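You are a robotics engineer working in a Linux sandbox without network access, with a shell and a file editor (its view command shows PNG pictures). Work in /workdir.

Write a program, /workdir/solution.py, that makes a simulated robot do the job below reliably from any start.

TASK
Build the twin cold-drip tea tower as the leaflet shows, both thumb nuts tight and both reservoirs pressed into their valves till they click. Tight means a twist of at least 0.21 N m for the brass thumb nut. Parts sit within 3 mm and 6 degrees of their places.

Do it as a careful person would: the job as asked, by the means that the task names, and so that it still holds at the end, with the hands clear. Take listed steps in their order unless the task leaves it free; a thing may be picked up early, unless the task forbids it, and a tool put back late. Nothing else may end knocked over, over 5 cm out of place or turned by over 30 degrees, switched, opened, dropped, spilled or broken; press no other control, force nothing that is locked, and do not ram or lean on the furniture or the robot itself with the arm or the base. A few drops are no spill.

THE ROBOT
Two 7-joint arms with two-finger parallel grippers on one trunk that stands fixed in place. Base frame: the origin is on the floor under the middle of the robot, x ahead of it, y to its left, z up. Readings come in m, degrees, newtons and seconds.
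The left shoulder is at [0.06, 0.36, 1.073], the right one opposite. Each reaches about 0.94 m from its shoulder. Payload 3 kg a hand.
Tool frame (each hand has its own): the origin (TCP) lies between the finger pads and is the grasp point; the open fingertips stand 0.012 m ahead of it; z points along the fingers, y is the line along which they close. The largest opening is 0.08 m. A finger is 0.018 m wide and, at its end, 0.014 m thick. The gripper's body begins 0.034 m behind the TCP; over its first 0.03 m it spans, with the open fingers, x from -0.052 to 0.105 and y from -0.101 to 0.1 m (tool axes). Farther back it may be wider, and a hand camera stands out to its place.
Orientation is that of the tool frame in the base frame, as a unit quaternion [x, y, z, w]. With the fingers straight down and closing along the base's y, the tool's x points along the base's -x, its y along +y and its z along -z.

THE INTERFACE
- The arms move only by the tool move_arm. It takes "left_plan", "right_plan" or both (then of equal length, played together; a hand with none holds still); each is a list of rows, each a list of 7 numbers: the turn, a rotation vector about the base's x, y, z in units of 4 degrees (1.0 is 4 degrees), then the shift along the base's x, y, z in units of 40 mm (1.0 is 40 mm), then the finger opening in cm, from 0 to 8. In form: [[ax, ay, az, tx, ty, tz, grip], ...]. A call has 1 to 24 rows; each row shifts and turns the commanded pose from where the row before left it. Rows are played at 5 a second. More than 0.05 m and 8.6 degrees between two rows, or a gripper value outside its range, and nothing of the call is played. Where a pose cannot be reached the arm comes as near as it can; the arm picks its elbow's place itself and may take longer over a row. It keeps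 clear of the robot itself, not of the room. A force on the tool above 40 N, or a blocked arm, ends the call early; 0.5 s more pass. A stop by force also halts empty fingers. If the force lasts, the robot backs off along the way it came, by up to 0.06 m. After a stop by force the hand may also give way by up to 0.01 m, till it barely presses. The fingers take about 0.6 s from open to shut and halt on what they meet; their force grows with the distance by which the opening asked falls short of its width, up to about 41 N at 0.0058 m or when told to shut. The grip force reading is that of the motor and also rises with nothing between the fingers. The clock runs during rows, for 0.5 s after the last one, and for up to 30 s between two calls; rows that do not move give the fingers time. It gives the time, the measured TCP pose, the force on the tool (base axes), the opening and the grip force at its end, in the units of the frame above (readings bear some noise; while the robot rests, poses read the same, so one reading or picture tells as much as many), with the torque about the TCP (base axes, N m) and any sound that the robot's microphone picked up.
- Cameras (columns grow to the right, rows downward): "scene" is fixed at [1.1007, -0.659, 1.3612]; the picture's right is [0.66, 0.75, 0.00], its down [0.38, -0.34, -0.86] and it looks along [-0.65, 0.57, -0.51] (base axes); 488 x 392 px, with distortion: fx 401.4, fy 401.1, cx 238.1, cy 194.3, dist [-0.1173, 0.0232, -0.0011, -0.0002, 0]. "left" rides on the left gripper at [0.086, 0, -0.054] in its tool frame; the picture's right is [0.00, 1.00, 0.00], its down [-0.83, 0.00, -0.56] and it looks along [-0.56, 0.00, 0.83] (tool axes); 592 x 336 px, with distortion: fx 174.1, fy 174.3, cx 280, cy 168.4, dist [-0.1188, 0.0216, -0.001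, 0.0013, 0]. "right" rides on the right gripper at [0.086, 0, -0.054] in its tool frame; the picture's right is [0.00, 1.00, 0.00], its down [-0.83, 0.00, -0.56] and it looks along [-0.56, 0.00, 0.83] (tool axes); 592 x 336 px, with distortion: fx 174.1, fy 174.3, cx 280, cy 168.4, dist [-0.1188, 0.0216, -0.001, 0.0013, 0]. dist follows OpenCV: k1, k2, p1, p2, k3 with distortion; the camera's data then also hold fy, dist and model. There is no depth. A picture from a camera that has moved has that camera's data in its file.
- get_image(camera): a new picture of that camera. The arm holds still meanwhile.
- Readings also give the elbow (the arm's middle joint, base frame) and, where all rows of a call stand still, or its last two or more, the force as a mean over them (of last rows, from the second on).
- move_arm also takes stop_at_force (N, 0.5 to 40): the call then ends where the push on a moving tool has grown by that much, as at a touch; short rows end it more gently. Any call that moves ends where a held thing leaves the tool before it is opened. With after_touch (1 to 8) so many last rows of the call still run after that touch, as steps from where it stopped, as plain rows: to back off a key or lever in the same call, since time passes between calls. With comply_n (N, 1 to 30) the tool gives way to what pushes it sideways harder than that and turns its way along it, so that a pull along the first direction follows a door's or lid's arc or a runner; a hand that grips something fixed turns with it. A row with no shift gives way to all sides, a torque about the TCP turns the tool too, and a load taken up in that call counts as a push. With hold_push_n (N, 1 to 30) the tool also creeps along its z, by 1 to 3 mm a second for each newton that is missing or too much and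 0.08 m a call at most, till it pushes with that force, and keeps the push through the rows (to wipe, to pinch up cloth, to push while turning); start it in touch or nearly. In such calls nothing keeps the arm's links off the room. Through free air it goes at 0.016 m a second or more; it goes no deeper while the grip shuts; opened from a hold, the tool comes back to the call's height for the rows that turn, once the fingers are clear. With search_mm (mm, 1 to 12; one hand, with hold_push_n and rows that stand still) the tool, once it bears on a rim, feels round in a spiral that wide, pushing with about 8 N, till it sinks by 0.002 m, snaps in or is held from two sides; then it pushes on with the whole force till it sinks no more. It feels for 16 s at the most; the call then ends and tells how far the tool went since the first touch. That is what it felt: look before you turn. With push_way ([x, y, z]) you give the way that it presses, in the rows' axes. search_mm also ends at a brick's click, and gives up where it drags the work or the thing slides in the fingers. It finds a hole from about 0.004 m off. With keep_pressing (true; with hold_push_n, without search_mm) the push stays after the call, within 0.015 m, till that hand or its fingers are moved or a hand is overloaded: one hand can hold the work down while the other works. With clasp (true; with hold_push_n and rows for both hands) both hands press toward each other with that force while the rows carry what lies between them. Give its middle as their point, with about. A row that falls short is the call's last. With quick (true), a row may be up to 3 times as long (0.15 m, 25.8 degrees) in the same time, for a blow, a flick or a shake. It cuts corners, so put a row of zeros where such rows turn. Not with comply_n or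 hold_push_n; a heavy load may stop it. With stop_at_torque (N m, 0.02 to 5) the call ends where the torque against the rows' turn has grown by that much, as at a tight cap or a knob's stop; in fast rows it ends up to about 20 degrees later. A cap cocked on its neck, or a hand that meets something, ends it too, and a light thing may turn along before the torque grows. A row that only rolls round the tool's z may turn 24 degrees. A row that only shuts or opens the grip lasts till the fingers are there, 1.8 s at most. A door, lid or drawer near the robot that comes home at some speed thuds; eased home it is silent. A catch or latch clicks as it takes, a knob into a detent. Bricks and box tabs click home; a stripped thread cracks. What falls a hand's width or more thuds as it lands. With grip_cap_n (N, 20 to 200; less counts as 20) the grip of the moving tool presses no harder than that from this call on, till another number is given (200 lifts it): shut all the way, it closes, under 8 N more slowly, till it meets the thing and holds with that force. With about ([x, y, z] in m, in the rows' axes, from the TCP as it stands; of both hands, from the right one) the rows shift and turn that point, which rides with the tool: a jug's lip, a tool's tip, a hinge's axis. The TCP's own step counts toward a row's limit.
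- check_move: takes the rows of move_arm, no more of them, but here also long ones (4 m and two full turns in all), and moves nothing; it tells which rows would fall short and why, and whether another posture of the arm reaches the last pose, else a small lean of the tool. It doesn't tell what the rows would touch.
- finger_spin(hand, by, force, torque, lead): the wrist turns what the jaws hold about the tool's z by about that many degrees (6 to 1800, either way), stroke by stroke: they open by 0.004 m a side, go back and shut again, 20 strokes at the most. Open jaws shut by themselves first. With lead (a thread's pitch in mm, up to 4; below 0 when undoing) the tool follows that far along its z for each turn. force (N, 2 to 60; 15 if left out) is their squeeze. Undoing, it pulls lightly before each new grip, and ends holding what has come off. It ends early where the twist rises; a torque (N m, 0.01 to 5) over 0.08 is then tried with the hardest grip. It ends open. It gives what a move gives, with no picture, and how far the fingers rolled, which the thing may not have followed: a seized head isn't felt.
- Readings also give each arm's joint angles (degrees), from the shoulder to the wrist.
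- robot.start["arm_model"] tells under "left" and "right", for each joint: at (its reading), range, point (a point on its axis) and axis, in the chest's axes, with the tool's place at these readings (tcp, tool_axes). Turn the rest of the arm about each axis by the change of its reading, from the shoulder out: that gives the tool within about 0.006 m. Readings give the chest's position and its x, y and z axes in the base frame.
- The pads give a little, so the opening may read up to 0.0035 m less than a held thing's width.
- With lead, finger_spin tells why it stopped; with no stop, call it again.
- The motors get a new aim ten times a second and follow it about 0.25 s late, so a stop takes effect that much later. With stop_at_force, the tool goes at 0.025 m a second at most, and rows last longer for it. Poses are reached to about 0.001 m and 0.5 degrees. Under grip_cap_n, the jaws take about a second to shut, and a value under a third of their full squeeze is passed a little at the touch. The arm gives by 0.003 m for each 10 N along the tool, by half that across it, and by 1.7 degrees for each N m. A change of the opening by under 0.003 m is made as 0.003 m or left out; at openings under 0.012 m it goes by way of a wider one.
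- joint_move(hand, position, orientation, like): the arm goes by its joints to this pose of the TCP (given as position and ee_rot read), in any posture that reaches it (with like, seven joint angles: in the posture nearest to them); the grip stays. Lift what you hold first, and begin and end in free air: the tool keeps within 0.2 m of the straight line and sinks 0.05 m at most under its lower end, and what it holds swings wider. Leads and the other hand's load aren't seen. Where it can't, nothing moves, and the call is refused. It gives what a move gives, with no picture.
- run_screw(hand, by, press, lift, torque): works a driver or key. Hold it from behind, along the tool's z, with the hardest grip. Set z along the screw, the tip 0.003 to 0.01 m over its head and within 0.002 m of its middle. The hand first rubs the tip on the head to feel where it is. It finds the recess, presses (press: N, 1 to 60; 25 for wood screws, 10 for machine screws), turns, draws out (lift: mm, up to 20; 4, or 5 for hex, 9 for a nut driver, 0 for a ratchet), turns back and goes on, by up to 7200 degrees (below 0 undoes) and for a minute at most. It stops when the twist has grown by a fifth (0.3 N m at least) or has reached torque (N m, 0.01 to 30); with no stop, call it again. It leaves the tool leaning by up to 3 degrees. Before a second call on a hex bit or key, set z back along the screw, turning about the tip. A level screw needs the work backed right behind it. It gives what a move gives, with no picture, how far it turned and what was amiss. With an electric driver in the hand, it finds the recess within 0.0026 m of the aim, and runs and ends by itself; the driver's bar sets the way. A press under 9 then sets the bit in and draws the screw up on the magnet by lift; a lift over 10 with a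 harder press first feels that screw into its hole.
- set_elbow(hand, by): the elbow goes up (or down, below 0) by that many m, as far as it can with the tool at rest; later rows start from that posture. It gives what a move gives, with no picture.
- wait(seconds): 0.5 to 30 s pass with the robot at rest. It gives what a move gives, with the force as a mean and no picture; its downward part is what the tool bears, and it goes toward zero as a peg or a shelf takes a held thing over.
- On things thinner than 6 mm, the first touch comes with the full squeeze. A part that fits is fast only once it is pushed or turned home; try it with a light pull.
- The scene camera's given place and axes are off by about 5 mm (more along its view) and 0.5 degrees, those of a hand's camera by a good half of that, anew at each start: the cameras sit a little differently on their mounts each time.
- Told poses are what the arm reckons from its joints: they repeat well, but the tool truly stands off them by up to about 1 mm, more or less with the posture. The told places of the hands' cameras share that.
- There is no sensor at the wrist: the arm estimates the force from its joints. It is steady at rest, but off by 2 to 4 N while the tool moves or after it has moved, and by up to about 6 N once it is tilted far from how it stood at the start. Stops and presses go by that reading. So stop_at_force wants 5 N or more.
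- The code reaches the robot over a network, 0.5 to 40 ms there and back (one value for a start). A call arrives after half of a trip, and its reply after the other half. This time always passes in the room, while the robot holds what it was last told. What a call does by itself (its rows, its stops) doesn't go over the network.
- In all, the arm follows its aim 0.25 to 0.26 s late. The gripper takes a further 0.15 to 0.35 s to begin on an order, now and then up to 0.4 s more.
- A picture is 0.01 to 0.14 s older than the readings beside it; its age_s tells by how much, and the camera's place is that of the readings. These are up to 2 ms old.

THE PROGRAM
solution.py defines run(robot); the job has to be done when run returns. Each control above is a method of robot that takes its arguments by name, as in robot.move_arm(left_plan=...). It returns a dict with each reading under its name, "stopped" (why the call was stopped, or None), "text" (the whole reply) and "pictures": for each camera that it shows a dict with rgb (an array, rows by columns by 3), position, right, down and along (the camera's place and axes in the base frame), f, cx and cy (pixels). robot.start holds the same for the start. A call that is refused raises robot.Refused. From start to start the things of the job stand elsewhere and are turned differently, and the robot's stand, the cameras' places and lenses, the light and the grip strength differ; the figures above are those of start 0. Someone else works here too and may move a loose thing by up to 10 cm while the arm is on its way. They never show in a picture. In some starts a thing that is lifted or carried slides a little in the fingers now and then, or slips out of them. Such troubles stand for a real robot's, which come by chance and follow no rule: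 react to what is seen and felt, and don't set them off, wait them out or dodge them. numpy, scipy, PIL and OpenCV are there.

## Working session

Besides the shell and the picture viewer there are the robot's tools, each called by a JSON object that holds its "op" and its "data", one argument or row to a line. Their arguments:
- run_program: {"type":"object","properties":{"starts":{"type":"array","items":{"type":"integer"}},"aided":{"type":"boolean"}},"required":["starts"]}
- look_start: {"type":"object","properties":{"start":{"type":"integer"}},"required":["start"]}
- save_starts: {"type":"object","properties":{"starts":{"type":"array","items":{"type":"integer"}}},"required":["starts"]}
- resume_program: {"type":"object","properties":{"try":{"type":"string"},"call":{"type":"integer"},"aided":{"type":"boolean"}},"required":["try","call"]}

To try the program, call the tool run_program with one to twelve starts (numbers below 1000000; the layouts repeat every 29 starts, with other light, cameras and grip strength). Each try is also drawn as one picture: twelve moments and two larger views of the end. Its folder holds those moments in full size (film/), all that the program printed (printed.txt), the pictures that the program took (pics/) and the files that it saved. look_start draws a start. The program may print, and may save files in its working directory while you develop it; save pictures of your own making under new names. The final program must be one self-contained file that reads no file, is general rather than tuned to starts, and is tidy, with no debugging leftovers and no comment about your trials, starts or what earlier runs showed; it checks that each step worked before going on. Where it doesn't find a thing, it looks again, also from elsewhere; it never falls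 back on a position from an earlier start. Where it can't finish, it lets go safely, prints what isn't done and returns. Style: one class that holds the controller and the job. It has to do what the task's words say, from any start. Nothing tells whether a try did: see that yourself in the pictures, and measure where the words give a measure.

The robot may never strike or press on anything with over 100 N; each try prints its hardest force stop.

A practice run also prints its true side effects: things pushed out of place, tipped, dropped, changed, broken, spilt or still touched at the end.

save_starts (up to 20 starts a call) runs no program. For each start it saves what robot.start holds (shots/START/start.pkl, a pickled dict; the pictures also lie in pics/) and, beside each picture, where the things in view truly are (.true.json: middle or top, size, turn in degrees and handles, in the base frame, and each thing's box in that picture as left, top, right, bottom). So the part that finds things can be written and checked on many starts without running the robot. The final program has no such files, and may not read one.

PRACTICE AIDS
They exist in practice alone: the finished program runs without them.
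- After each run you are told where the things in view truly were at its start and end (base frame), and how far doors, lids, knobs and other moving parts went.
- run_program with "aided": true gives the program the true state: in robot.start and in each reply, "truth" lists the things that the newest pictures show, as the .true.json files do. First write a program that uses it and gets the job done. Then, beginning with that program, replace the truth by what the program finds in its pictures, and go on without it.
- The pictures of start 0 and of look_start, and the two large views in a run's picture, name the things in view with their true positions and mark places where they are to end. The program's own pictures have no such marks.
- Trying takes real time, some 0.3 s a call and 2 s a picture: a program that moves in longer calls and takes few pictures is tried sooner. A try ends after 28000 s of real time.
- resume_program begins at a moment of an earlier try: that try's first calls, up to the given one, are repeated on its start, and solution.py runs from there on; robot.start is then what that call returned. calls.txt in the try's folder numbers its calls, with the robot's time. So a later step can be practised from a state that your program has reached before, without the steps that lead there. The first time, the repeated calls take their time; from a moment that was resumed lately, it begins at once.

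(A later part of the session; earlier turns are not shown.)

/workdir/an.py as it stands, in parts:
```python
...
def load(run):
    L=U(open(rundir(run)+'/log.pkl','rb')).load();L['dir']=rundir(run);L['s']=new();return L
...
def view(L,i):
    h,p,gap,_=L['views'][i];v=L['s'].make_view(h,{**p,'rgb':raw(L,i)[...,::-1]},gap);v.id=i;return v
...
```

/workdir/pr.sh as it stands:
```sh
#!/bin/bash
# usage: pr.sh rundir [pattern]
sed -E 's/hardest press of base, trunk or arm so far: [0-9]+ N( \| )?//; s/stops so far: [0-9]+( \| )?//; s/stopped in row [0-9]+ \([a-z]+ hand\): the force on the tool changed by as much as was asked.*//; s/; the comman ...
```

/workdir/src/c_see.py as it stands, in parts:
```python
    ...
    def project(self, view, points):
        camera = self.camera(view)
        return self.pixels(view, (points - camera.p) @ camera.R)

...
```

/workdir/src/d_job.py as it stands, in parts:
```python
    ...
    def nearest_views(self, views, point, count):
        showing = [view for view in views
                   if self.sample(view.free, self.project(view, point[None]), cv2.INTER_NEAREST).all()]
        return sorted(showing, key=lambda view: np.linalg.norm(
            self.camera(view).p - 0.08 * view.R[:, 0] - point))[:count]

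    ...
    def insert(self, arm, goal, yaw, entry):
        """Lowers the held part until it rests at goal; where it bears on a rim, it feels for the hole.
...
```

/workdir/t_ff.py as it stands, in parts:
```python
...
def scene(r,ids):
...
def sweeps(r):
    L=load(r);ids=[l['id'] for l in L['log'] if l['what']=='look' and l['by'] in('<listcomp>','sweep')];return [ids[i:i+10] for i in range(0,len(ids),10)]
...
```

{"op": "run_program", "data": {
  "starts": [63,37],
  "aided": true
}}

```text
start 63: the program ran to its end; ended at 775 s after 386 calls; force stops 0; side effects: none; picture: runs/026_start63/film.png
truly, at the start (base frame, m): tower base middle [0.555, -0.097, 0.865], turned 11.0 degrees; tower shelf middle [0.659, 0.147, 0.759], turned -7.0 degrees; glass beaker middle [0.331, -0.228, 0.773], turned 124.0 degrees; amber brew glass middle [0.556, 0.039, 0.791], turned 4.0 degrees; white filter middle [0.508, -0.226, 0.772], turned 127.0 degrees; brass spacer middle [0.626, 0.051, 0.786], turned -4.0 degrees; black drip valve middle [0.466, 0.033, 0.77], turned 4.0 degrees; wooden lid middle [0.445, 0.129, 0.754], turned -64.0 degrees; tower shelf middle [0.67, 0.232, 0.759], turned -7.0 degrees; glass beaker middle [0.765, -0.192, 0.773], turned -77.0 degrees; amber brew glass middle [0.695, 0.05, 0.791], turned -1.0 degrees; white filter middle [0.85, -0.132, 0.772], turned 18.0 degrees; brass spacer middle [0.821, -0.033, 0.786], turned 34.0 degrees; black drip valve middle [0.785, 0.048, 0.77], turned -1.0 degrees; wooden lid middle [0.357, 0.022, 0.754], turned 19.0 degrees; brass thumb nut middle [0.681, -0.223, 0.748], turned -49.0 degrees
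truly, at the end (base frame, m): tower base middle [0.555, -0.097, 0.865], turned 11.0 degrees; tower shelf middle [0.643, 0.159, 0.759], turned -7.0 degrees; glass beaker middle [0.514, -0.104, 0.794], turned -176.0 degrees; amber brew glass middle [0.442, -0.231, 0.767], turned 65.0 degrees; white filter middle [0.508, -0.226, 0.772], turned 127.0 degrees; brass spacer middle [0.864, 0.051, 0.749], turned 43.0 degrees; black drip valve middle [0.874, 0.22, 0.754], turned -107.0 degrees; wooden lid middle [0.445, 0.129, 0.754], turned -64.0 degrees; tower shelf middle [0.669, 0.233, 0.759], turned -7.0 degrees; glass beaker middle [0.776, -0.236, 0.768], turned -29.0 degrees; amber brew glass middle [0.694, 0.05, 0.791], turned -1.0 degrees; white filter middle [0.85, -0.132, 0.772], turned 18.0 degrees; brass spacer middle [0.821, -0.033, 0.786], turned 34.0 degrees; black drip valve middle [0.784, 0.048, 0.77], turned -1.0 degrees; wooden lid middle [0.357, 0.022, 0.754], turned 19.0 degrees; brass thumb nut middle [0.681, -0.223, 0.748], turned -49.0 degrees
9.1] d [8.9 9.4 1.1] [-0.31 -0.68 -4.03] q0.25 n65
     sighting.locate #373 p [515.  -17.9 767.4] d [ 7.5 -3.6 -0.6] [-0.01 -0.28  6.4 ] q0.20 n57
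     sighting.locate #380 p [501.9 -21.4 768.3] d [-5.3  1.5  0.3] [-0.07  0.51  5.33] q0.33 n85
     sighting.locate #380 p [517.1 -19.6 768.6] d [ 8.1 11.7  0.6] [-0.02  0.21 -8.61] q0.30 n79
     sighting.locate #376 p [509.3 -41.1 768.2] d [-3.7 -2.2  0.2] [-0.1   0.15 -5.1 ] q0.21 n59
     sighting.locate #371 p [512.6 -46.9 768. ] d [-6.2 -1.7 -0. ] [-0.65  0.62 -6.1 ] q0.20 n51
     sighting.locate #371 p [538.  -58.2 768. ] d [11.9 -8.3 -0. ] [-0.06  0.03  7.11] q0.17 n45
     sighting.locate #376 p [531.9 -55.  767.2] d [-2.4 -2.5 -0.8] [-0.69  0.09  5.71] q0.17 n47
     sighting.locate #376 p [536.9 -51.5 766.9] d [-6.   1.3 -1.1] [-1.9  -0.29  6.43] q0.22 n64
     sighting.locate #376 p [540.8 -50.9 766.3] d [-10.5   0.1  -1.7] [-1.65 -0.53 -4.81] q0.18 n54
     sighting.locate #376 p [564.6 -51.8 766.6] d [ 5.7 -4.8 -1.4] [-0.5  -0.33 -1.75] q0.23 n56
     sighting.locate #374 p [562.8 -34.9 767.9] d [-2.5  6.4 -0.1] [-0.3  -0.36 -2.87] q0.19 n51
     sighting.locate #379 p [577.9 -22.2 768.9] d [ 8.  11.8  0.9] [-0.08 -0.19  5.77] q0.20 n59
     sighting.locate #379 p [580.9 -23.7 766.8] d [ 8.4  2.  -1.2] [-0.11 -0.58  3.06] q0.23 n61
     sighting.locate #379 p [580.   -4.7 763.6] d [ 7.1 12.4 -4.4] [ 0.23 -1.46  5.84] q0.36 n103
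SURVEY #383 tower [554.4 -96.  766. ] 10.72 lid(356,23|0.85) lid(444,129|0.78) rese(755,-97|0.61) rese(557,42|0.50) valv(783,49|0.96) valv~(854,217|0.50) nut(589,-213|0.88) nut(681,-222|0.90) shel(667,234|0.99) shel(642,160|0.98) spac(819,-33|0.81) spac~(831,86|0.73) filt(849,-132|0.93) filt(507,-226|0.87) brew(694,51|0.54) brew~(479,-249|0.57) beak~(712,-54|0.39)
 mount left [-0.61  1.72  0.14] [0.07 0.05 0.15]
 mount right [ 1.3   1.27 -3.56] [-0.12 -0.09 -0.17]
Setback: no beaker can be reached.
   untwist #385 left [-25.3, -29.1, 19.5, 129.9, 9.6, 77.8, -9.9] -> [-9.2, -27.2, 6.3, 129.8, 3.0, 77.3, -4.1] [-0.009, 0.34, 1.3918]
Not done: a beaker is not fitted; a shelf is not fitted; a brew glass is not fitted; a brew glass is not fitted; a filter is not fitted; a filter is not fitted; a spacer is not fitted; a spacer is not fitted; a shelf is not fitted; a nut is not fitted; a nut is not fitted; a valve is not fitted; a valve is not fitted; a reservoir is not fitted; a reservoir is not fitted; a lid is not fitted; a lid is not fitted.
END #386 t775 real1463 filled 1

start 37: the program ran to its end; ended at 951 s after 509 calls; force stops 0; side effects: none; picture: runs/026_start37/film.png
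truly, at the start (base frame, m): tower base middle [0.525, -0.081, 0.865], turned 2.0 degrees; tower shelf middle [0.595, 0.154, 0.759], turned 4.0 degrees; glass beaker middle [0.291, -0.224, 0.773], turned -8.0 degrees; amber brew glass middle [0.498, 0.038, 0.791], turned -11.0 degrees; white filter middle [0.362, -0.203, 0.772], turned -4.0 degrees; brass spacer middle [0.707, -0.159, 0.786], turned -28.0 degrees; black drip valve middle [0.409, 0.055, 0.77], turned -11.0 degrees; wooden lid middle [0.296, 0.159, 0.754], turned 15.0 degrees; tower shelf middle [0.59, 0.24, 0.759], turned 4.0 degrees; glass beaker middle [0.623, -0.217, 0.773], turned -160.0 degrees; amber brew glass middle [0.629, 0.059, 0.791], turned -3.0 degrees; white filter middle [0.823, -0.047, 0.772], turned -132.0 degrees; brass spacer middle [0.782, -0.127, 0.786], turned 0.0 degrees; black drip valve middle [0.719, 0.055, 0.77], turned -3.0 degrees; wooden lid middle [0.272, 0.058, 0.754], turned 112.0 degrees; brass thumb nut middle [0.749, -0.21, 0.748], turned -1.0 degrees
truly, at the end (base frame, m): tower base middle [0.525, -0.081, 0.865], turned 2.0 degrees; tower shelf middle [0.525, -0.082, 0.859], turned -178.0 degrees; glass beaker middle [0.482, -0.083, 0.794], turned 3.0 degrees; amber brew glass middle [0.567, -0.081, 0.882], turned 1.0 degrees; white filter middle [0.843, -0.229, 0.754], turned 74.0 degrees; brass spacer middle [0.339, -0.16, 0.749], turned -90.0 degrees; black drip valve middle [0.409, 0.055, 0.77], turned -11.0 degrees; wooden lid middle [0.296, 0.159, 0.754], turned 15.0 degrees; tower shelf middle [0.59, 0.24, 0.759], turned 4.0 degrees; glass beaker middle [0.566, -0.08, 0.794], turned 147.0 degrees; amber brew glass middle [0.797, 0.069, 0.767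], turned -111.0 degrees; white filter middle [0.823, -0.047, 0.772], turned -132.0 degrees; brass spacer middle [0.782, -0.127, 0.786], turned 0.0 degrees; black drip valve middle [0.719, 0.056, 0.77], turned -3.0 degrees; wooden lid middle [0.272, 0.058, 0.754], turned 112.0 degrees; brass thumb nut middle [0.749, -0.21, 0.748], turned -1.0 degrees
 [-10.4  -4.    1. ] [-0.06 -0.2  -6.83] q0.41 n126
     sighting.locate #493 p [831.7  72.6 765.9] d [-7.8  6.6 -1.1] [-0.    0.08 -3.68] q0.34 n112
     sighting.locate #493 p [831.4  78.5 766. ] d [-7.2  5.4 -1. ] [ 0.15 -0.66 -4.82] q0.30 n107
     sighting.locate #489 p [830.1  83.8 766.4] d [-5.7  4.1 -0.6] [ 0.37 -0.75 -6.23] q0.28 n94
     sighting.locate #489 p [828.2  91.2 767. ] d [-3.3  5.7  0. ] [ 0.63 -0.66 -3.94] q0.27 n91
     sighting.locate #489 p [824.5  94.  767.4] d [-1.3  4.2  0.4] [ 0.35 -0.21  1.06] q0.27 n80
     sighting.locate #489 p [811.2  95.6 767. ] d [-7.9  3.  -0. ] [ 0.48 -0.11  3.46] q0.30 n94
     sighting.locate #489 p [805.6 102.9 767.2] d [-6.4  9.4  0.2] [-0.94  0.   -1.19] q0.31 n104
     sighting.locate #489 p [797.9 102.1 767.6] d [-7.   9.6  0.6] [-1.35 -0.34 -3.88] q0.28 n92
SURVEY #496 tower [523.9 -80.6 766. ] 1.96 lid(271,58|0.82) lid(294,160|0.76) rese(720,-88|0.63) rese~(731,151|0.67) valv(408,56|0.93) valv(717,56|0.94) nut(419,-202|0.93) nut(749,-209|0.89) shel(588,240|0.97) spac(780,-126|0.90) spac~(292,-159|0.79) filt(821,-46|0.95) filt~(826,-257|0.76) brew~(758,83|0.61)
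 mount left [ 1.62 -2.63 -3.13] [ 0.06 -0.26 -0.1 ]
 mount right [ 2.64 -3.27  0.41] [-0.22 -0.38 -0.62]
TAKE #496 t903 real1762 reservoir left [731. 151. 768.] tilt 63 along 0 aside 0 roll 0 yaws 2 -208 gap 2.8 spot [627.  62. 845.]
   untwist #498 right [-39.0, -28.8, 23.8, 128.8, 11.7, 78.0, -20.4] -> [-17.2, -26.2, 6.2, 129.0, 2.8, 77.1, -12.2] [-0.0009, -0.3319, 1.3929]
     approach.locate #501 p [733.8 152.2 764.6] d [ 2.5  0.8 -3.1] [-0.05  0.59 -0.27] q0.74 n122
     is_there     #501 p [734.1 152.2 764.2] d [ 0.3  0.  -0.4] [ 0.   -0.   -0.01] q0.75 n123
     approach.locate #503 p [733.9 152.2 764.4] d [ 0.1 -0.  -0.2] [-0.01 -0.49  0.05] q0.53 n195
     is_there     #503 p [735.1 152.2 764.8] d [1.2 0.1 0.4] [-0.    0.01 -0.06] q0.48 n91
   lower #505 797.1->767.1 at 768.2  F [0.0, -0.9, 2.2] M [-0.22, 0.03, 0.01] w75.9
     is_there     #506 p [734.1 152.2 764.6] d [0.2 0.1 0.1] [-0.    0.01 -0.03] q0.20 n21
Setback: the reservoir is not between the fingers.
Not done: a brew glass is not fitted; a filter is not fitted; a filter is not fitted; a spacer is not fitted; a spacer is not fitted; a shelf is not fitted; a nut is not fitted; a nut is not fitted; a valve is not fitted; a valve is not fitted; a reservoir is not fitted; a reservoir is not fitted; a lid is not fitted; a lid is not fitted.
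END #509 t951 real1806 filled 4
```

```bash
cd /workdir; W=330 ./pr.sh 026_start63 'TAKE|Setback|!|TWIST|NUT|SURVEY|FIT|#[0-9]+ [a-z_]+:|While' | grep -v untwist | head -90
```

```text
SURVEY #33 tower [554.4 -95.9 766. ] 10.7 lid(356,23|0.79) lid(444,129|0.81) rese(346,-113|0.56) rese(752,-97|0.46) valv(465,34|0.97) valv(783,48|0.89) nut(588,-213|0.90) nut(681,-222|0.89) shel(669,233|0.98) shel(658,147|0.99) spac(819,-33|0.81) spac(625,51|0.74) filt(850,-132|0.94) filt(507,-226|0.91) brew(694,51|0.57) brew(55
TAKE #33 t42 real78 beaker right [ 763. -192.  806.] tilt 16 along 0 aside 0 roll 0 yaws -31 61 gap 4.4 spot [ 770. -237.  799.]
  !TRUTH #49 beaker [0.786, -0.213, 0.813] tilt 62 off 1
TAKE #52 t80 real142 spacer left [625.  51. 832.] tilt 8 along 0 aside 0 roll 0 yaws -29 -46 gap 15.5 spot [841.  60. 811.]
  !TRUTH #58 beaker [0.776, -0.236, 0.768] tilt 90 off 29
  !TRUTH #70 spacer [0.858, 0.042, 0.802] tilt 29 off 13
   !SLID #70 [-2.5  0.4  3.8] tilt 31.7 w17.0 true-belief [ 2.9 -0.3 -0.2] tilt 29
TAKE #73 t110 real202 valve left [465.  34. 792.] tilt -16 along 0 aside 0 roll 0 yaws -39 -172 gap 4.8 spot [847. 218. 780.]
  !TRUTH #78 shelf [0.643, 0.159, 0.759] tilt 0 off 19
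  !TRUTH #78 spacer [0.864, 0.051, 0.749] tilt 90 off 26
  !TRUTH #90 valve [0.863, 0.221, 0.796] tilt 48 off 1
TAKE #93 t141 real268 brew glass right [556.  42. 832.] tilt 16 along 0 aside 0 roll 0 yaws 39 155 gap 4.3 spot [ 442. -230.  806.]
  !TRUTH #99 valve [0.874, 0.22, 0.754] tilt 67 off 7
  !TRUTH #111 brew glass [0.415, -0.218, 0.808] tilt 48 off 1
  !TRUTH #119 brew glass [0.442, -0.231, 0.767] tilt 90 off 41
SURVEY #149 tower [554.5 -95.9 766. ] 10.72 lid(356,23|0.83) lid(444,129|0.78) rese(346,-113|0.57) rese(752,-97|0.50) valv(783,49|0.95) valv~(858,212|0.51) nut(681,-222|0.89) nut(589,-213|0.85) shel(668,234|0.98) shel(642,160|0.99) spac(819,-33|0.84) spac~(832,86|0.79) filt(850,-132|0.93) filt(507,-225|0.93) brew(695,51|0.59) br
TAKE #149 t209 real437 beaker right [ 805. -222.  806.] tilt 0 along 0 aside 0 roll 0 yaws 2 -25 gap 9.1 
Setback: the beaker is not where it was.
SURVEY #172 tower [554.4 -95.9 766. ] 10.72 lid(356,23|0.88) lid(444,129|0.81) rese(346,-113|0.60) rese(753,-96|0.56) valv(783,49|0.88) valv~(855,216|0.49) nut(681,-222|0.89) nut(588,-213|0.87) shel(668,234|0.97) shel(642,160|0.97) spac(820,-32|0.81) spac~(832,86|0.67) filt(850,-131|0.93) filt(507,-226|0.87) brew(694,51|0.59) br
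TAKE #172 t261 real554 beaker right [536.  50. 807.] tilt 0 along 0 aside 0 roll 0 yaws 5 -25 gap 9.1 
Setback: the beaker is not where it was.
SURVEY #195 tower [554.4 -95.9 766. ] 10.71 lid(356,23|0.79) lid(444,129|0.84) rese(346,-112|0.63) rese(753,-96|0.60) valv(783,49|0.93) valv~(855,217|0.52) nut(681,-222|0.90) nut(588,-213|0.89) shel(642,160|0.97) shel(667,234|0.97) spac(819,-33|0.85) spac~(831,86|0.77) filt(850,-132|0.92) filt(508,-225|0.78) brew(693,51|0.56) br
TAKE #195 t314 real660 beaker right [ 330. -228.  806.] tilt 24 along 0 aside 0 roll 0 yaws -10 49 gap 4.1 
 FIT #207 beaker -0.042
TAKE #221 t378 real737 reservoir right [ 346. -112.  822.] tilt 0 along 0 aside 0 roll 0 yaws 41 39 gap 25.0 spot [556.  42. 844.]
TAKE #241 t413 real809 beaker right [ 290. -229.  768.] tilt 100 along 0 aside 0 roll 0 yaws -5 40 gap 5.8 spot [ 755. -241.  768.]
Setback: the beaker is not where it was.
SURVEY #265 tower [554.5 -96.1 766. ] 10.66 lid(356,23|0.84) lid(444,129|0.78) rese(754,-96|0.66) rese(557,42|0.48) valv(783,48|0.97) valv~(854,217|0.47) nut(681,-222|0.90) nut(589,-213|0.86) shel(668,234|0.98) shel(642,160|0.98) spac(820,-33|0.84) spac~(898,17|0.65) filt(850,-132|0.97) filt(508,-225|0.90) brew(695,51|0.52) brew
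Setback: no beaker can be reached.
SURVEY #282 tower [554.4 -96.  766. ] 10.72 lid(356,23|0.84) lid(444,129|0.82) rese(753,-96|0.54) rese(557,42|0.42) valv(783,49|0.85) valv~(854,217|0.48) nut(588,-213|0.89) nut(681,-222|0.90) shel(668,234|0.98) shel(642,160|0.98) spac(819,-33|0.81) spac~(832,86|0.69) filt(850,-132|0.94) filt(507,-226|0.87) brew(694,51|0.57) brew
Setback: no beaker can be reached.
SURVEY #300 tower [554.5 -96.  766. ] 10.71 lid(444,129|0.86) lid(357,23|0.77) rese(753,-96|0.59) rese(558,43|0.47) valv(783,48|0.91) valv~(855,217|0.53) nut(588,-213|0.91) nut(681,-222|0.88) shel(642,160|0.99) shel(668,234|0.98) spac(820,-33|0.87) spac~(832,86|0.79) filt(849,-132|0.92) filt(507,-225|0.81) brew(694,51|0.58) brew
Setback: no beaker can be reached.
SURVEY #317 tower [554.5 -96.  766. ] 10.67 lid(356,23|0.87) lid(444,129|0.82) rese(753,-97|0.58) rese(557,42|0.49) valv(783,49|0.95) valv~(859,212|0.48) nut(681,-222|0.90) nut(589,-213|0.86) shel(667,234|0.98) shel(642,160|0.99) spac(819,-33|0.82) spac~(831,85|0.71) filt(849,-132|0.93) filt(508,-226|0.92) brew(695,51|0.58) brew
TAKE #317 t584 real1187 beaker left [767.  64. 806.] tilt -8 along 0 aside 0 roll 0 yaws -23 -208 gap 4.7 
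Setback: the beaker is not where it was.
SURVEY #340 tower [554.4 -96.  766. ] 10.69 lid(356,23|0.87) lid(444,129|0.77) rese(753,-96|0.57) rese(558,42|0.46) valv(783,49|0.86) valv~(854,217|0.50) nut(588,-213|0.90) nut(681,-222|0.89) shel(668,234|0.98) shel(642,160|0.98) spac(820,-33|0.84) spac~(831,86|0.78) filt(850,-132|0.92) filt(507,-226|0.88) brew(694,51|0.56) brew
Setback: no beaker can be reached.
SURVEY #357 tower [554.4 -95.9 766. ] 10.69 lid(356,23|0.78) lid(444,129|0.83) rese(753,-96|0.58) rese(558,43|0.45) valv(783,48|0.90) valv~(855,217|0.53) nut(588,-213|0.91) nut(681,-222|0.90) shel(642,160|0.98) shel(668,234|0.98) spac(819,-33|0.88) spac~(832,86|0.78) filt(849,-131|0.93) filt(507,-225|0.77) brew(694,51|0.54) brew
TAKE #357 t683 real1352 beaker right [ 763. -230.  769.] tilt 58 along 0 aside 0 roll 0 yaws -1 103 gap 4.3 
Setback: the beaker is not where it was.
SURVEY #383 tower [554.4 -96.  766. ] 10.72 lid(356,23|0.85) lid(444,129|0.78) rese(755,-97|0.61) rese(557,42|0.50) valv(783,49|0.96) valv~(854,217|0.50) nut(589,-213|0.88) nut(681,-222|0.90) shel(667,234|0.99) shel(642,160|0.98) spac(819,-33|0.81) spac~(831,86|0.73) filt(849,-132|0.93) filt(507,-226|0.87) brew(694,51|0.54) brew
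Setback: no beaker can be reached.
```

```bash
cd /workdir && W=330 ./pr.sh 026_start37 'TAKE|Setback|!|TWIST|NUT|SURVEY|FIT|#[0-9]+ [a-z_]+:|While' | grep -v untwist | head -90
```

```text
SURVEY #33 tower [523.3 -80.4 766. ] 2.1 lid(271,58|0.80) lid(294,160|0.77) rese(320,-82|0.74) rese(719,-88|0.63) valv(408,56|0.94) valv(717,56|0.90) nut(419,-202|0.95) nut(748,-209|0.86) shel(588,240|1.00) shel(594,154|1.00) spac(780,-126|0.91) spac(706,-158|0.87) filt(821,-46|0.92) filt(361,-202|0.79) brew(627,62|0.66) brew(49
TAKE #33 t42 real83 reservoir left [320. -82. 822.] tilt 32 along 0 aside 0 roll 0 yaws -104 -3 gap 4.8 spot [776. 161. 809.]
TAKE #54 t87 real147 filter right [ 361. -202.  805.] tilt 0 along 0 aside 0 roll 0 yaws 28 -114 gap 27.1 spot [ 852. -238.  793.]
  !TRUTH #72 filter [0.864, -0.212, 0.809] tilt 62 off 1
TAKE #75 t120 real214 brew glass left [627.  62. 833.] tilt -16 along 0 aside 0 roll 0 yaws -28 -203 gap 4.3 spot [777.  50. 806.]
  !TRUTH #80 filter [0.843, -0.229, 0.754] tilt 106 off 29
  !TRUTH #93 brew glass [0.805, 0.038, 0.807] tilt 48 off 2
TAKE #96 t156 real292 spacer right [ 706. -158.  832.] tilt -8 along 0 aside 0 roll 0 yaws 61 101 gap 19.8 spot [335.  27. 811.]
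  !TRUTH #102 brew glass [0.797, 0.069, 0.767] tilt 90 off 40
  !TRUTH #115 spacer [0.341, -0.007, 0.809] tilt 47 off 2
  !TRUTH #124 spacer [0.34, 0.001, 0.749] tilt 90 off 19
SURVEY #154 tower [523.8 -80.3 766. ] 2.08 lid(294,159|0.84) lid(271,58|0.80) rese(719,-88|0.56) rese~(730,152|0.56) valv(408,55|0.96) valv(717,56|0.93) nut(419,-202|0.86) nut(749,-209|0.87) shel(588,240|1.00) shel(594,154|1.00) spac(780,-126|0.84) spac~(325,46|0.58) filt(821,-46|0.93) filt~(829,-258|0.67) brew(497,38|0.64) brew
TAKE #154 t226 real469 spacer left [325.  46. 749.] tilt 90 along 1 aside 0 roll 0 yaws -79 -120 gap 2.8 spot [803. 280. 749.]
  !TRUTH #170 spacer [0.779, 0.238, 0.77] tilt 89 off 4
TAKE #174 t286 real554 beaker right [ 290. -224.  806.] tilt 24 along 0 aside 0 roll 0 yaws 31 41 gap 19.5 
  !TRUTH #180 spacer [0.78, 0.239, 0.749] tilt 90 off 1
 FIT #188 beaker -0.042
TAKE #202 t325 real619 beaker right [ 621. -216.  805.] tilt 8 along 0 aside 0 roll 0 yaws 14 -39 gap 5.5 
 FIT #214 beaker 0.042
TAKE #229 t362 real680 shelf left [594. 154. 767.] tilt 0 along 25 aside 0 roll 0 yaws -176 2 gap 4.8 
 FIT #242 shelf 0.0
TAKE #274 t441 real837 brew glass left [497.  38. 833.] tilt 0 along 0 aside 0 roll 0 yaws -52 -41 gap 20.9 
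 FIT #286 brew glass 0.042
TAKE #302 t477 real938 reservoir left [730. 152. 767.] tilt 63 along 0 aside 0 roll 0 yaws 1 -208 gap 2.8 spot [627.  62. 845.]
Setback: the reservoir is not between the fingers.
SURVEY #330 tower [524.  -80.6 766. ] 1.95 lid(271,58|0.82) lid(294,159|0.79) rese(720,-88|0.62) rese~(799,153|0.60) valv(408,55|0.92) valv(717,56|0.92) nut(419,-202|0.93) nut(748,-209|0.85) shel(589,240|0.98) spac(781,-126|0.93) spac~(802,279|0.85) filt(821,-46|0.95) filt~(829,-256|0.73) brew~(758,83|0.58)
Setback: no brew glass can be reached.
SURVEY #347 tower [523.9 -80.3 766. ] 1.98 lid(294,160|0.84) lid(271,58|0.79) rese(720,-88|0.71) rese~(731,152|0.66) valv(408,55|0.92) valv(717,56|0.89) nut(419,-202|0.96) nut(748,-209|0.94) shel(588,240|1.00) spac(781,-126|0.97) spac~(755,199|0.79) filt(821,-46|0.96) filt~(830,-257|0.71) brew~(757,84|0.57)
TAKE #347 t570 real1138 reservoir left [731. 152. 768.] tilt 63 along 0 aside 0 roll 0 yaws 1 -208 gap 2.7 spot [627.  62. 845.]
Setback: the reservoir is not between the fingers.
SURVEY #374 tower [524.  -80.4 766. ] 1.97 lid(271,58|0.82) lid(294,160|0.78) rese(719,-89|0.53) rese~(730,152|0.61) valv(408,56|0.96) valv(717,56|0.90) nut(419,-202|0.88) nut(748,-209|0.86) shel(588,240|0.99) spac(780,-126|0.88) spac~(801,279|0.88) filt(821,-46|0.91) filt~(828,-257|0.66) brew~(757,83|0.60)
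TAKE #374 t628 real1242 reservoir left [730. 152. 769.] tilt 63 along 0 aside 0 roll 0 yaws 1 -208 gap 4.8 spot [627.  62. 845.]
Setback: the reservoir is not between the fingers.
SURVEY #401 tower [524.  -80.5 766. ] 1.95 lid(271,58|0.82) lid(294,160|0.77) rese(720,-88|0.64) rese~(731,151|0.59) valv(408,55|0.88) valv(717,56|0.88) nut(419,-202|0.95) nut(748,-209|0.84) shel(588,240|1.00) spac(780,-126|0.93) spac~(802,278|0.82) filt(821,-46|0.92) filt~(829,-257|0.67) brew~(758,83|0.60)
TAKE #401 t684 real1341 reservoir left [731. 151. 768.] tilt 63 along 0 aside 0 roll 0 yaws 2 -208 gap 3.5 spot [627.  62. 845.]
Setback: the reservoir is not between the fingers.
SURVEY #428 tower [523.9 -80.3 766. ] 2.02 lid(271,58|0.84) lid(294,159|0.83) rese(720,-87|0.63) rese~(731,151|0.65) valv(408,55|0.96) valv(717,56|0.94) nut(418,-202|0.96) nut(749,-209|0.95) shel(588,240|1.00) spac(781,-126|0.95) spac~(755,199|0.81) filt(821,-46|0.97) filt~(830,-257|0.76) brew~(758,83|0.60)
TAKE #428 t741 real1443 reservoir left [731. 151. 768.] tilt 63 along 0 aside 0 roll 0 yaws 2 -208 gap 2.5 spot [627.  62. 845.]
Setback: the reservoir is not between the fingers.
SURVEY #456 tower [524.  -80.6 766. ] 1.96 lid(294,160|0.82) lid(271,58|0.82) rese(720,-89|0.59) rese~(798,153|0.62) valv(408,55|0.97) valv(717,56|0.91) nut(419,-202|0.85) nut(749,-209|0.86) shel(588,240|0.98) spac(781,-127|0.87) spac~(755,199|0.85) filt(821,-46|0.92) filt~(830,-259|0.64) brew~(757,83|0.57)
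TAKE #456 t799 real1579 spacer left [755. 199. 749.] tilt -100 along -3 aside 0 roll 0 yaws -120 -180 gap 10.7 spot [ 294. -160.  749.]
  !TRUTH #474 spacer [0.338, -0.16, 0.772] tilt 91 off 2
Setback: no brew glass can be reached.
  !TRUTH #483 spacer [0.339, -0.16, 0.749] tilt 90 off 1
SURVEY #496 tower [523.9 -80.6 766. ] 1.96 lid(271,58|0.82) lid(294,160|0.76) rese(720,-88|0.63) rese~(731,151|0.67) valv(408,56|0.93) valv(717,56|0.94) nut(419,-202|0.93) nut(749,-209|0.89) shel(588,240|0.97) spac(780,-126|0.90) spac~(292,-159|0.79) filt(821,-46|0.95) filt~(826,-257|0.76) brew~(758,83|0.61)
TAKE #496 t903 real1762 reservoir left [731. 151. 768.] tilt 63 along 0 aside 0 roll 0 yaws 2 -208 gap 2.8 spot [627.  62. 845.]
Setback: the reservoir is not between the fingers.
```

View /workdir/runs/026_start63/film.png

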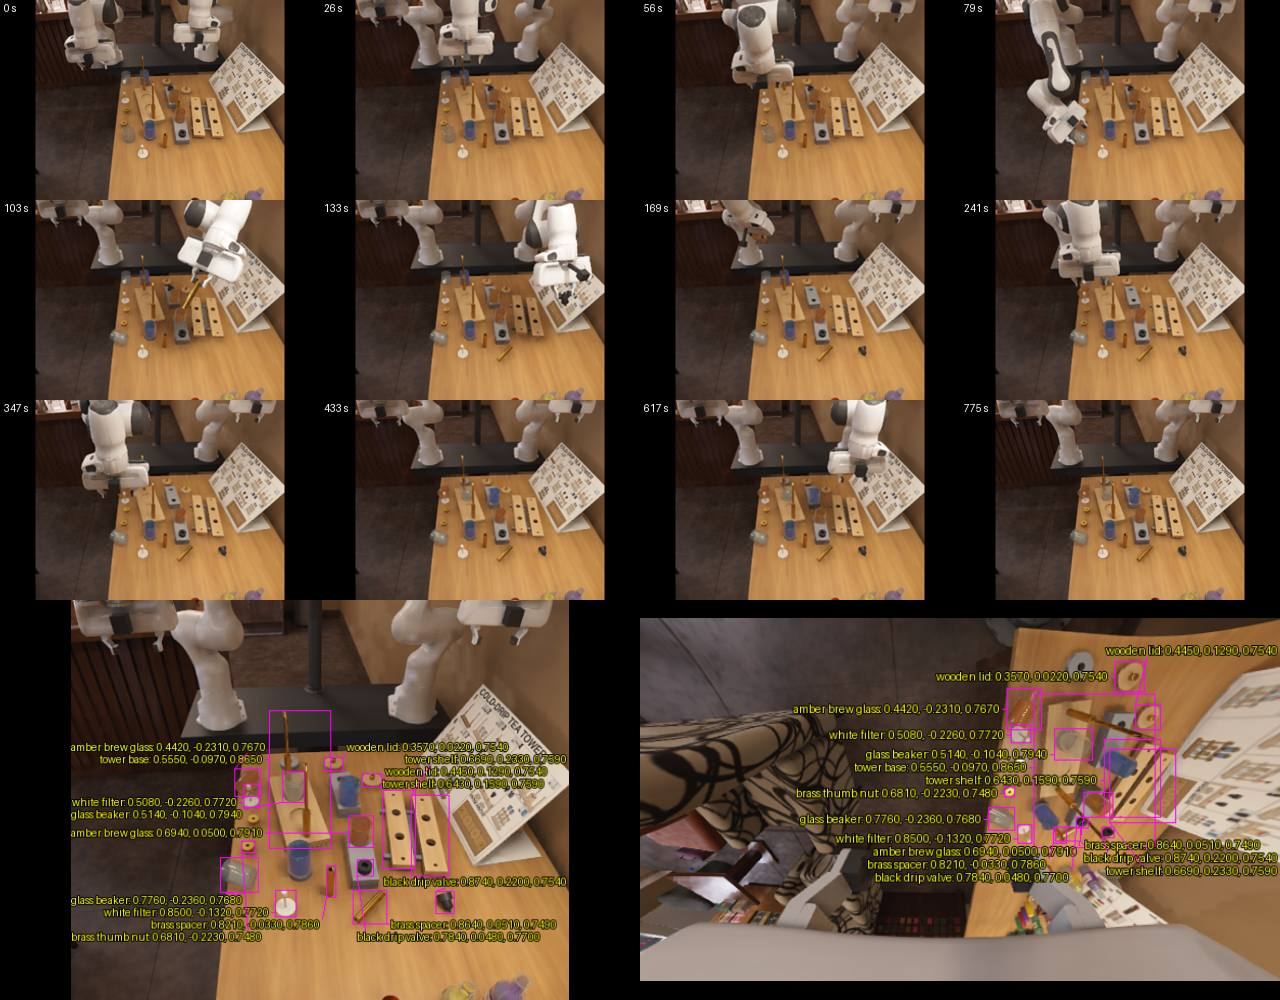

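```bash
cd /workdir && for r in runs/0*; do n=$(grep -c 'slipped out\|left the tool' $r/printed.txt); if [ $n -gt 0 ]; then echo "== $r"; grep -B7 -A6 'Setback.*slipped out' $r/printed.txt | grep -E 'TAKE|lower|left the tool|Setback|TRUTH|fingers' | cut -c1-200 | head -24; fi; done 2>/dev/null | head -120
```

```text
== runs/021_start32
== runs/021_start36
== runs/022_start33
== runs/022_start34
== runs/024_start41
   lower #290 865.2->835.2 at 835.3  F [1.6, -1.9, 0.5] M [0.15, 0.13, -0.2] w37.8
   fingers 0.0 -> 17.0 gf 30.2
   #294 move_arm: stopped in row 4 (right hand): the held thing left the tool; the commanded pose is now the measured one
Setback: the spacer slipped out of the fingers.
```

```bash
cd /workdir && for r in runs/0*; do grep -H -n 'left the tool\|thud' $r/printed.txt | cut -c1-220; done 2>/dev/null | head -40; for r in 021_start32 021_start36 022_start33 022_start34 025_start45 025_start61; do echo == $r; grep -B6 -A3 'left the tool' runs/$r/printed.txt | grep -E 'TAKE|lower|left the tool|Setback|TRUTH|fingers' | cut -c1-200; done
```

```text
runs/021_start32/printed.txt:129:   #156 move_arm: stopped in row 5 (left hand): the held thing left the tool; the commanded pose is now the measured one
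runs/021_start32/printed.txt:130:Setback: a move ended early (stopped in row 5 (left hand): the held thing left the tool; the commanded pose is now the measured one).
runs/021_start36/printed.txt:59:   #97 move_arm: stopped in row 4 (right hand): the held thing left the tool; the commanded pose is now the measured one
runs/021_start36/printed.txt:60:Setback: a move ended early (stopped in row 4 (right hand): the held thing left the tool; the commanded pose is now the measured one).
runs/022_start33/printed.txt:49:   #74 move_arm: stopped in row 4 (right hand): the held thing left the tool; the commanded pose is now the measured one
runs/022_start33/printed.txt:50:Setback: a move ended early (stopped in row 4 (right hand): the held thing left the tool; the commanded pose is now the measured one).
runs/022_start33/printed.txt:147:   #182 move_arm: stopped in row 5 (left hand): the held thing left the tool; the commanded pose is now the measured one
runs/022_start33/printed.txt:148:Setback: a move ended early (stopped in row 5 (left hand): the held thing left the tool; the commanded pose is now the measured one).
runs/022_start33/printed.txt:231:   #286 move_arm: stopped in row 1 (left hand): the held thing left the tool; the commanded pose is now the measured one
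runs/022_start33/printed.txt:232:Setback: a move ended early (stopped in row 1 (left hand): the held thing left the tool; the commanded pose is now the measured one).
runs/022_start34/printed.txt:199:   #262 move_arm: stopped in row 7 (left hand): the held thing left the tool; the commanded pose is now the measured one
runs/022_start34/printed.txt:200:Setback: a move ended early (stopped in row 7 (left hand): the held thing left the tool; the commanded pose is now the measured one).
runs/024_start41/printed.txt:311:   #294 move_arm: stopped in row 4 (right hand): the held thing left the tool; the commanded pose is now the measured one
== 021_start32
   lower #151 856.6->826.6 at 827.1  F [3.4, 0.4, 3.4] M [-0.13, 0.33, 0.06] w73.8
   fingers 0.0 -> 52.7 gf 33.8
   lower #155 827.1->862.1 at 862.3  F [2.6, 1.6, -1.5] M [-0.14, 0.19, -0.02] w52.7
   #156 move_arm: stopped in row 5 (left hand): the held thing left the tool; the commanded pose is now the measured one
Setback: a move ended early (stopped in row 5 (left hand): the held thing left the tool; the commanded pose is now the measured one).
   lower #157 1034.4->1064.4 at 1064.4  F [3.3, 2.8, -1.9] M [-0.41, 0.45, -0.19] w0.0
While putting it back: the brew glass slipped out of the fingers.
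== 021_start36
   lower #92 832.1->802.1 at 801.9  F [-0.3, 1.4, 0.4] M [-0.12, -0.21, 0.01] w76.0
   fingers 0.0 -> 55.0 gf 28.3
   lower #96 801.7->836.7 at 837.8  F [-0.1, 1.0, -3.5] M [0.18, -0.17, -0.32] w55.0
   #97 move_arm: stopped in row 4 (right hand): the held thing left the tool; the commanded pose is now the measured one
Setback: a move ended early (stopped in row 4 (right hand): the held thing left the tool; the commanded pose is now the measured one).
   lower #98 955.3->985.3 at 985.7  F [-1.5, 1.5, -4.0] M [-0.15, -0.24, -0.31] w0.0
While putting it back: the beaker slipped out of the fingers.
  !TRUTH #103 beaker [0.965, -0.155, 0.768] tilt 90 off 101
== 022_start33
   lower #69 857.8->827.8 at 827.6  F [-0.6, 0.3, 1.6] M [0.04, -0.12, 0.07] w76.4
   fingers 0.0 -> 55.4 gf 32.2
   lower #73 827.6->842.6 at 843.0  F [-0.9, -0.1, 1.0] M [0.13, -0.27, 0.03] w55.4
   #74 move_arm: stopped in row 4 (right hand): the held thing left the tool; the commanded pose is now the measured one
Setback: a move ended early (stopped in row 4 (right hand): the held thing left the tool; the commanded pose is now the measured one).
   lower #75 976.5->1006.5 at 1006.3  F [0.2, -2.1, 0.6] M [0.19, -0.06, -0.1] w0.0
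While putting it back: the beaker slipped out of the fingers.
   lower #177 857.6->827.6 at 827.5  F [0.2, 1.8, 2.9] M [-0.1, 0.01, 0.08] w75.8
   fingers 0.0 -> 54.0 gf 32.2
   lower #181 827.5->842.5 at 842.2  F [-1.0, 2.5, 1.3] M [-0.14, -0.05, 0.07] w54.0
   #182 move_arm: stopped in row 5 (left hand): the held thing left the tool; the commanded pose is now the measured one
Setback: a move ended early (stopped in row 5 (left hand): the held thing left the tool; the commanded pose is now the measured one).
   lower #183 993.2->1023.2 at 1023.4  F [-1.7, -1.5, 1.1] M [0.18, -0.04, -0.07] w0.0
While putting it back: the beaker slipped out of the fingers.
  !TRUTH #188 beaker [0.468, -0.058, 0.797] tilt 7 off 17
   lower #281 855.3->825.3 at 825.7  F [0.9, 0.7, 3.0] M [0.02, 0.19, 0.24] w73.7
   fingers 0.0 -> 52.7 gf 31.5
   lower #285 824.9->859.9 at 860.7  F [-0.1, -0.7, -0.2] M [0.25, -0.02, -0.04] w52.9
   #286 move_arm: stopped in row 1 (left hand): the held thing left the tool; the commanded pose is now the measured one
Setback: a move ended early (stopped in row 1 (left hand): the held thing left the tool; the commanded pose is now the measured one).
   lower #287 870.2->900.2 at 900.2  F [0.5, -1.1, -0.8] M [0.27, 0.05, -0.06] w0.0
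While putting it back: the brew glass slipped out of the fingers.
== 022_start34
   lower #258 855.2->825.2 at 825.1  F [1.1, -0.4, -0.6] M [-0.14, 0.33, 0.11] w74.2
   fingers 0.0 -> 52.6 gf 38.5
   #262 move_arm: stopped in row 7 (left hand): the held thing left the tool; the commanded pose is now the measured one
Setback: a move ended early (stopped in row 7 (left hand): the held thing left the tool; the commanded pose is now the measured one).
   lower #263 852.0->882.0 at 882.2  F [1.1, -0.1, -0.3] M [0.08, 0.14, -0.06] w0.0
While putting it back: the brew glass slipped out of the fingers.
== 025_start45
== 025_start61
```

```bash
cd /workdir && cat off.py; cat t_ff.py; cat vw.py; ls runs/026_start63 | head -50; ls runs/026_start63/pics | head -80 | tr '\n' ' '
```

```text
import sys,time,types,pickle,glob
import numpy as np, cv2
np.set_printoptions(precision=2,suppress=True,linewidth=200)
src=open('/workdir/src/a_head.py').read()+''.join(open(f).read() for f in sorted(glob.glob('/workdir/src/[b-y]_*.py')))
exec(compile(src,'see','exec'))
def new():
    return TeaTower(Record(start=pickle.load(open('/workdir/shots/0/start.pkl','rb'))))
def mnt(s,h): m=s.arms[h].mount; return np.r_[(m.p-CAMERA_PLACE)*1000,Rotation.from_matrix(m.R@CAMERA_AXES.T).as_rotvec(degrees=True)]
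def square(r,step):
    return shifts(r,r,0,step)
def overlay(s,view,outline,pose,solids=(),scale=4,pad=14,size=None):
    t=s.visible_outline(view,outline,pose,solids); px=s.project(view,t.local@pose.R.T+pose.p)
    im=view.image[...,::-1].astype(np.uint8).copy(); im[view.free==0]//=2
    if len(px)==0: return im[:50,:50]
    lo=np.maximum(px.min(0)-pad,0).astype(int);hi=(px.max(0)+pad).astype(int)
    if size: scale=size/(hi-lo).max()
    im=cv2.resize(im[lo[1]:hi[1],lo[0]:hi[0]],None,fx=scale,fy=scale,interpolation=cv2.INTER_CUBIC)
    for u in (px-lo+.5)*scale-.5: cv2.circle(im,tuple(np.round(u).astype(int)),0 if scale<3 else 1,(0,255,0),-1)
    return im
from an import *
NAMES={'beaker':'glass beaker','shelf':'tower shelf','brew glass':'amber brew glass','filter':'white filter','spacer':'brass spacer','nut':'brass thumb nut','valve':'black drip valve','reservoir':'blue reservoir','lid':'wooden lid'}
def middle_of(kind,pose): return pose.p-pose.R[:,2]*KINDS[kind].solids[-1][2]/2
def scene(r,ids):
    L=load(r);s=L['s'];looks={l['id']:l for l in L['log'] if l['what']=='look'}
    for i in sorted(looks): s.arms[L['views'][i][0]].mount=looks[i]['mount']
    S=U(open(sorted(glob.glob(L['dir']+'/state*'))[-1],'rb')).load()['vars'];l=looks[ids[-1]]
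    s.leaflet=S['leaflet'];s.tower=l['tower'] or [x['tower'] for x in looks.values() if x['tower'] is not None][-1];s.seats=l['seats'];s.loose=l['loose']
    for x in s.seats: x.doubted=False
    if s.loose: s.holders=S['holders'];s.work_area=S['work_area']
    V=[view(L,i) for i in ids];T={}
    for i in ids:
        for t in L['views'][i][3] or []: T[(t['name'],*np.round(t['centre'],3))]=t
    s.sweep=lambda:V
    return L,s,V,list(T.values())
def sweeps(r):
    L=load(r);ids=[l['id'] for l in L['log'] if l['what']=='look' and l['by'] in('<listcomp>','sweep')];return [ids[i:i+10] for i in range(0,len(ids),10)]
def match(k,p,T):
    c=[(np.linalg.norm(middle_of(k,p)-t['centre'])*1e3,t['tilt']) for t in T if t['name']==NAMES[k]]
    return min(c) if c else (-1,0)
def report(s,T):
    out=[]
    for p in s.loose:
        d,t=match(p.kind,p.pose,T)
        if d>4 or p.quality<0.55 or fallen(p.pose): out.append('%s%s(%.0f,%.0f) q%.2f d%.0f t%d'%(p.kind,'~'*int(fallen(p.pose)),*middle_of(p.kind,p.pose)[:2]*1e3,p.quality,d,t))
    return ' | '.join(out)
if __name__=='__main__':
  for r in sys.argv[1:]:
    for n,ids in enumerate(sweeps(r)):
        L,s,V,T=scene(r,ids);t0=time.time()
        try: s.survey()
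        except Setback as e: print(e)
        print(r,n,'T%.0f'%(time.time()-t0),report(s,T),flush=True)
        ims=[vs([overlay(s,v,outline_of(p.kind,p.pose),p.pose,size=220) for v in s.nearest_views(V,p.pose.p,3)]) for p in s.loose if fallen(p.pose)]
        if ims: cv2.imwrite('v/ff%s.png'%r[-2:],hs(ims))
import pickle, cv2, numpy as np, glob, json, sys
def load(run):
    return pickle.load(open(glob.glob(f'/workdir/runs/{run}*')[0]+'/log.pkl','rb'))
def bgr(p): return np.ascontiguousarray(p['rgb'][:,:,::-1])
def mont(ims,cols,name='/workdir/v/a.png',scale=1):
    ims=[cv2.resize(i,None,fx=scale,fy=scale,interpolation=cv2.INTER_CUBIC) if scale!=1 else i for i in ims]
    H=max(i.shape[0] for i in ims);W=max(i.shape[1] for i in ims)
    ims=[cv2.copyMakeBorder(i,0,H-i.shape[0],0,W-i.shape[1],0) for i in ims]
    while len(ims)%cols: ims.append(np.zeros_like(ims[0]))
    cv2.imwrite(name,np.vstack([np.hstack(ims[i:i+cols]) for i in range(0,len(ims),cols)]))
def proj(p,X):
    X=np.asarray(X,float); d=X-p['position']
    x=d@p['right'];y=d@p['down'];z=d@p['along']
    x=x/z;y=y/z;k1,k2,p1,p2,k3=p['dist'];r2=x*x+y*y;k=1+k1*r2+k2*r2*r2+k3*r2**3
    xd=x*k+2*p1*x*y+p2*(r2+2*x*x);yd=y*k+p1*(r2+2*y*y)+2*p2*x*y
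    return np.stack([p['f']*xd+p['cx'],p['fy']*yd+p['cy']],-1)
def plane(p,o,u,v,ur,vr,res):
    a=np.arange(ur[0],ur[1],res);b=np.arange(vr[1],vr[0],-res)
    X=np.asarray(o)+a[None,:,None]*np.asarray(u)+b[:,None,None]*np.asarray(v)
    uv=proj(p,X).astype(np.float32)
    return cv2.remap(bgr(p),uv[...,0],uv[...,1],cv2.INTER_CUBIC)
def side(p,xy,zr,hw=0.04,res=0.0002,grid=0.01):
    d=np.r_[np.asarray(xy)-p['position'][:2],0];d/=np.linalg.norm(d);u=np.cross(d,[0,0,1])
    im=plane(p,[xy[0],xy[1],0],u,[0,0,1],(-hw,hw),zr,res)
    for z in np.arange(np.ceil(zr[0]/grid)*grid,zr[1],grid):
        y=int(round((zr[1]-z)/res)); cv2.line(im,(0,y),(12,y),(0,255,0),1); cv2.putText(im,f'{z*1000:.0f}',(14,y+4),0,0.4,(0,255,0),1)
    for a in np.arange(-hw,hw,grid):
        x=int(round((a+hw)/res)); cv2.line(im,(x,0),(x,10),(0,255,0),1)
    return im
def og(p,z,xr,yr,res=0.0005):
    im=plane(p,[0,0,z],[1,0,0],[0,1,0],xr,yr,res)
    for x in np.arange(np.ceil(xr[0]/.02)*.02,xr[1],.02):
        c=int(round((x-xr[0])/res)); cv2.line(im,(c,0),(c,8),(0,255,0)); cv2.putText(im,f'{x*1000:.0f}',(c-10,20),0,0.35,(0,255,0))
    for y in np.arange(np.ceil(yr[0]/.02)*.02,yr[1],.02):
        c=int(round((yr[1]-y)/res)); cv2.line(im,(0,c),(8,c),(0,255,0)); cv2.putText(im,f'{y*1000:.0f}',(10,c+4),0,0.35,(0,255,0))
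    return im
def hs(ims):
    H=max(i.shape[0] for i in ims); return np.hstack([cv2.copyMakeBorder(i,0,H-i.shape[0],0,2,0) for i in ims])
def vs(ims):
    W=max(i.shape[1] for i in ims); return np.vstack([cv2.copyMakeBorder(i,0,2,0,W-i.shape[1],0) for i in ims])
calls.txt
film
film.png
log.pkl
pics
printed.txt
solution.py
state_114.pkl
state_132.pkl
state_149.pkl
state_154.pkl
state_172.pkl
state_177.pkl
state_195.pkl
state_207.pkl
state_221.pkl
state_241.pkl
state_247.pkl
state_265.pkl
state_282.pkl
state_300.pkl
state_317.pkl
state_322.pkl
state_340.pkl
state_357.pkl
state_365.pkl
state_383.pkl
000_left.json 000_left.png 000_right.json 000_right.png 000_scene.json 000_scene.png 002_left.json 002_left.png 003_right.json 003_right.png 005_left.json 005_left.png 006_right.json 006_right.png 009_left.json 009_left.png 010_right.json 010_right.png 012_left.json 012_left.png 013_right.json 013_right.png 015_left.json 015_left.png 016_right.json 016_right.png 020_left.json 020_left.png 023_left.json 023_left.png 025_left.json 025_left.png 028_left.json 028_left.png 032_right.json 032_right.png 035_right.json 035_right.png 037_right.json 037_right.png 040_right.json 040_right.png 045_right.json 045_right.png 047_right.json 047_right.png 051_right.json 051_right.png 053_right.json 053_right.png 060_right.json 060_right.png 072_left.json 072_left.png 074_left.json 074_left.png 077_left.json 077_left.png 080_left.json 080_left.png 086_left.json 086_left.png 096_left.json 096_left.png 098_left.json 098_left.png 102_left.json 102_left.png 104_left.json 104_left.png 110_left.json 110_left.png 121_right.json 121_right.png 123_right.json 123_right.png 127_right.json 127_right.png 129_right.json 129_right.png 
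```

```bash
cd /workdir && export OMP_NUM_THREADS=1 && cat > /tmp/b1.py <<'EOF'
import sys;sys.path.insert(0,'/workdir')
from t_ff import *
S=sweeps('026_start63');print(S)
rows=[]
for ids in (S[2],S[3]):
    L,s,V,T=scene('026_start63',ids)
    c=np.array([0.776,-0.236,0.768])
    print([t for t in T if 'beaker' in t['name']])
    ims=[]
    for v in s.nearest_views(V,c,4):
        u=s.project(v,c[None])[0].astype(int);im=v.image[...,::-1].astype(np.uint8)
        im=cv2.copyMakeBorder(im,40,40,40,40,0)[u[1]:u[1]+80,u[0]:u[0]+80]
        ims.append(cv2.resize(im,None,fx=4,fy=4,interpolation=cv2.INTER_CUBIC))
    rows.append(hs(ims))
L=load('026_start63')
ids=[l['id'] for l in L['log'] if l['what']=='look' and l['by']=='approach' and 357<l['id']<366];print(ids)
v=view(L,ids[0]);rows.append(cv2.resize(v.image[...,::-1].astype(np.uint8),None,fx=2,fy=2,interpolation=cv2.INTER_CUBIC))
cv2.imwrite('/workdir/v/a.png',vs(rows))
EOF
python /tmp/b1.py
```

```text
[[2, 3, 5, 6, 8, 9, 11, 12, 14, 15], [119, 120, 122, 123, 125, 126, 128, 129, 131, 132], [136, 137, 139, 140, 142, 143, 145, 146, 148, 149], [159, 160, 162, 163, 165, 166, 168, 169, 171, 172], [182, 183, 185, 186, 188, 189, 191, 192, 194, 195], [252, 253, 255, 256, 258, 259, 261, 262, 264, 265], [269, 270, 272, 273, 275, 276, 278, 279, 281, 282], [287, 288, 290, 291, 293, 294, 296, 297, 299, 300], [304, 305, 307, 308, 310, 311, 313, 314, 316, 317], [327, 328, 330, 331, 333, 334, 336, 337, 339, 340], [344, 345, 347, 348, 350, 351, 353, 354, 356, 357], [370, 371, 373, 374, 376, 377, 379, 380, 382, 383]]
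[{'name': 'glass beaker', 'centre': [0.331, -0.228, 0.773], 'size': [0.056, 0.056, 0.066], 'yaw': 124.0, 'tilt': 0, 'foot_top_z': [0.74, 0.806]}, {'name': 'glass beaker', 'centre': [0.776, -0.236, 0.768], 'size': [0.056, 0.056, 0.066], 'yaw': -29.0, 'tilt': 90, 'foot_top_z': [0.729, 0.808]}]
[{'name': 'glass beaker', 'centre': [0.331, -0.228, 0.773], 'size': [0.056, 0.056, 0.066], 'yaw': 124.0, 'tilt': 0, 'foot_top_z': [0.74, 0.806]}, {'name': 'glass beaker', 'centre': [0.776, -0.236, 0.768], 'size': [0.056, 0.056, 0.066], 'yaw': -29.0, 'tilt': 90, 'foot_top_z': [0.729, 0.808]}]
[362, 365]
```

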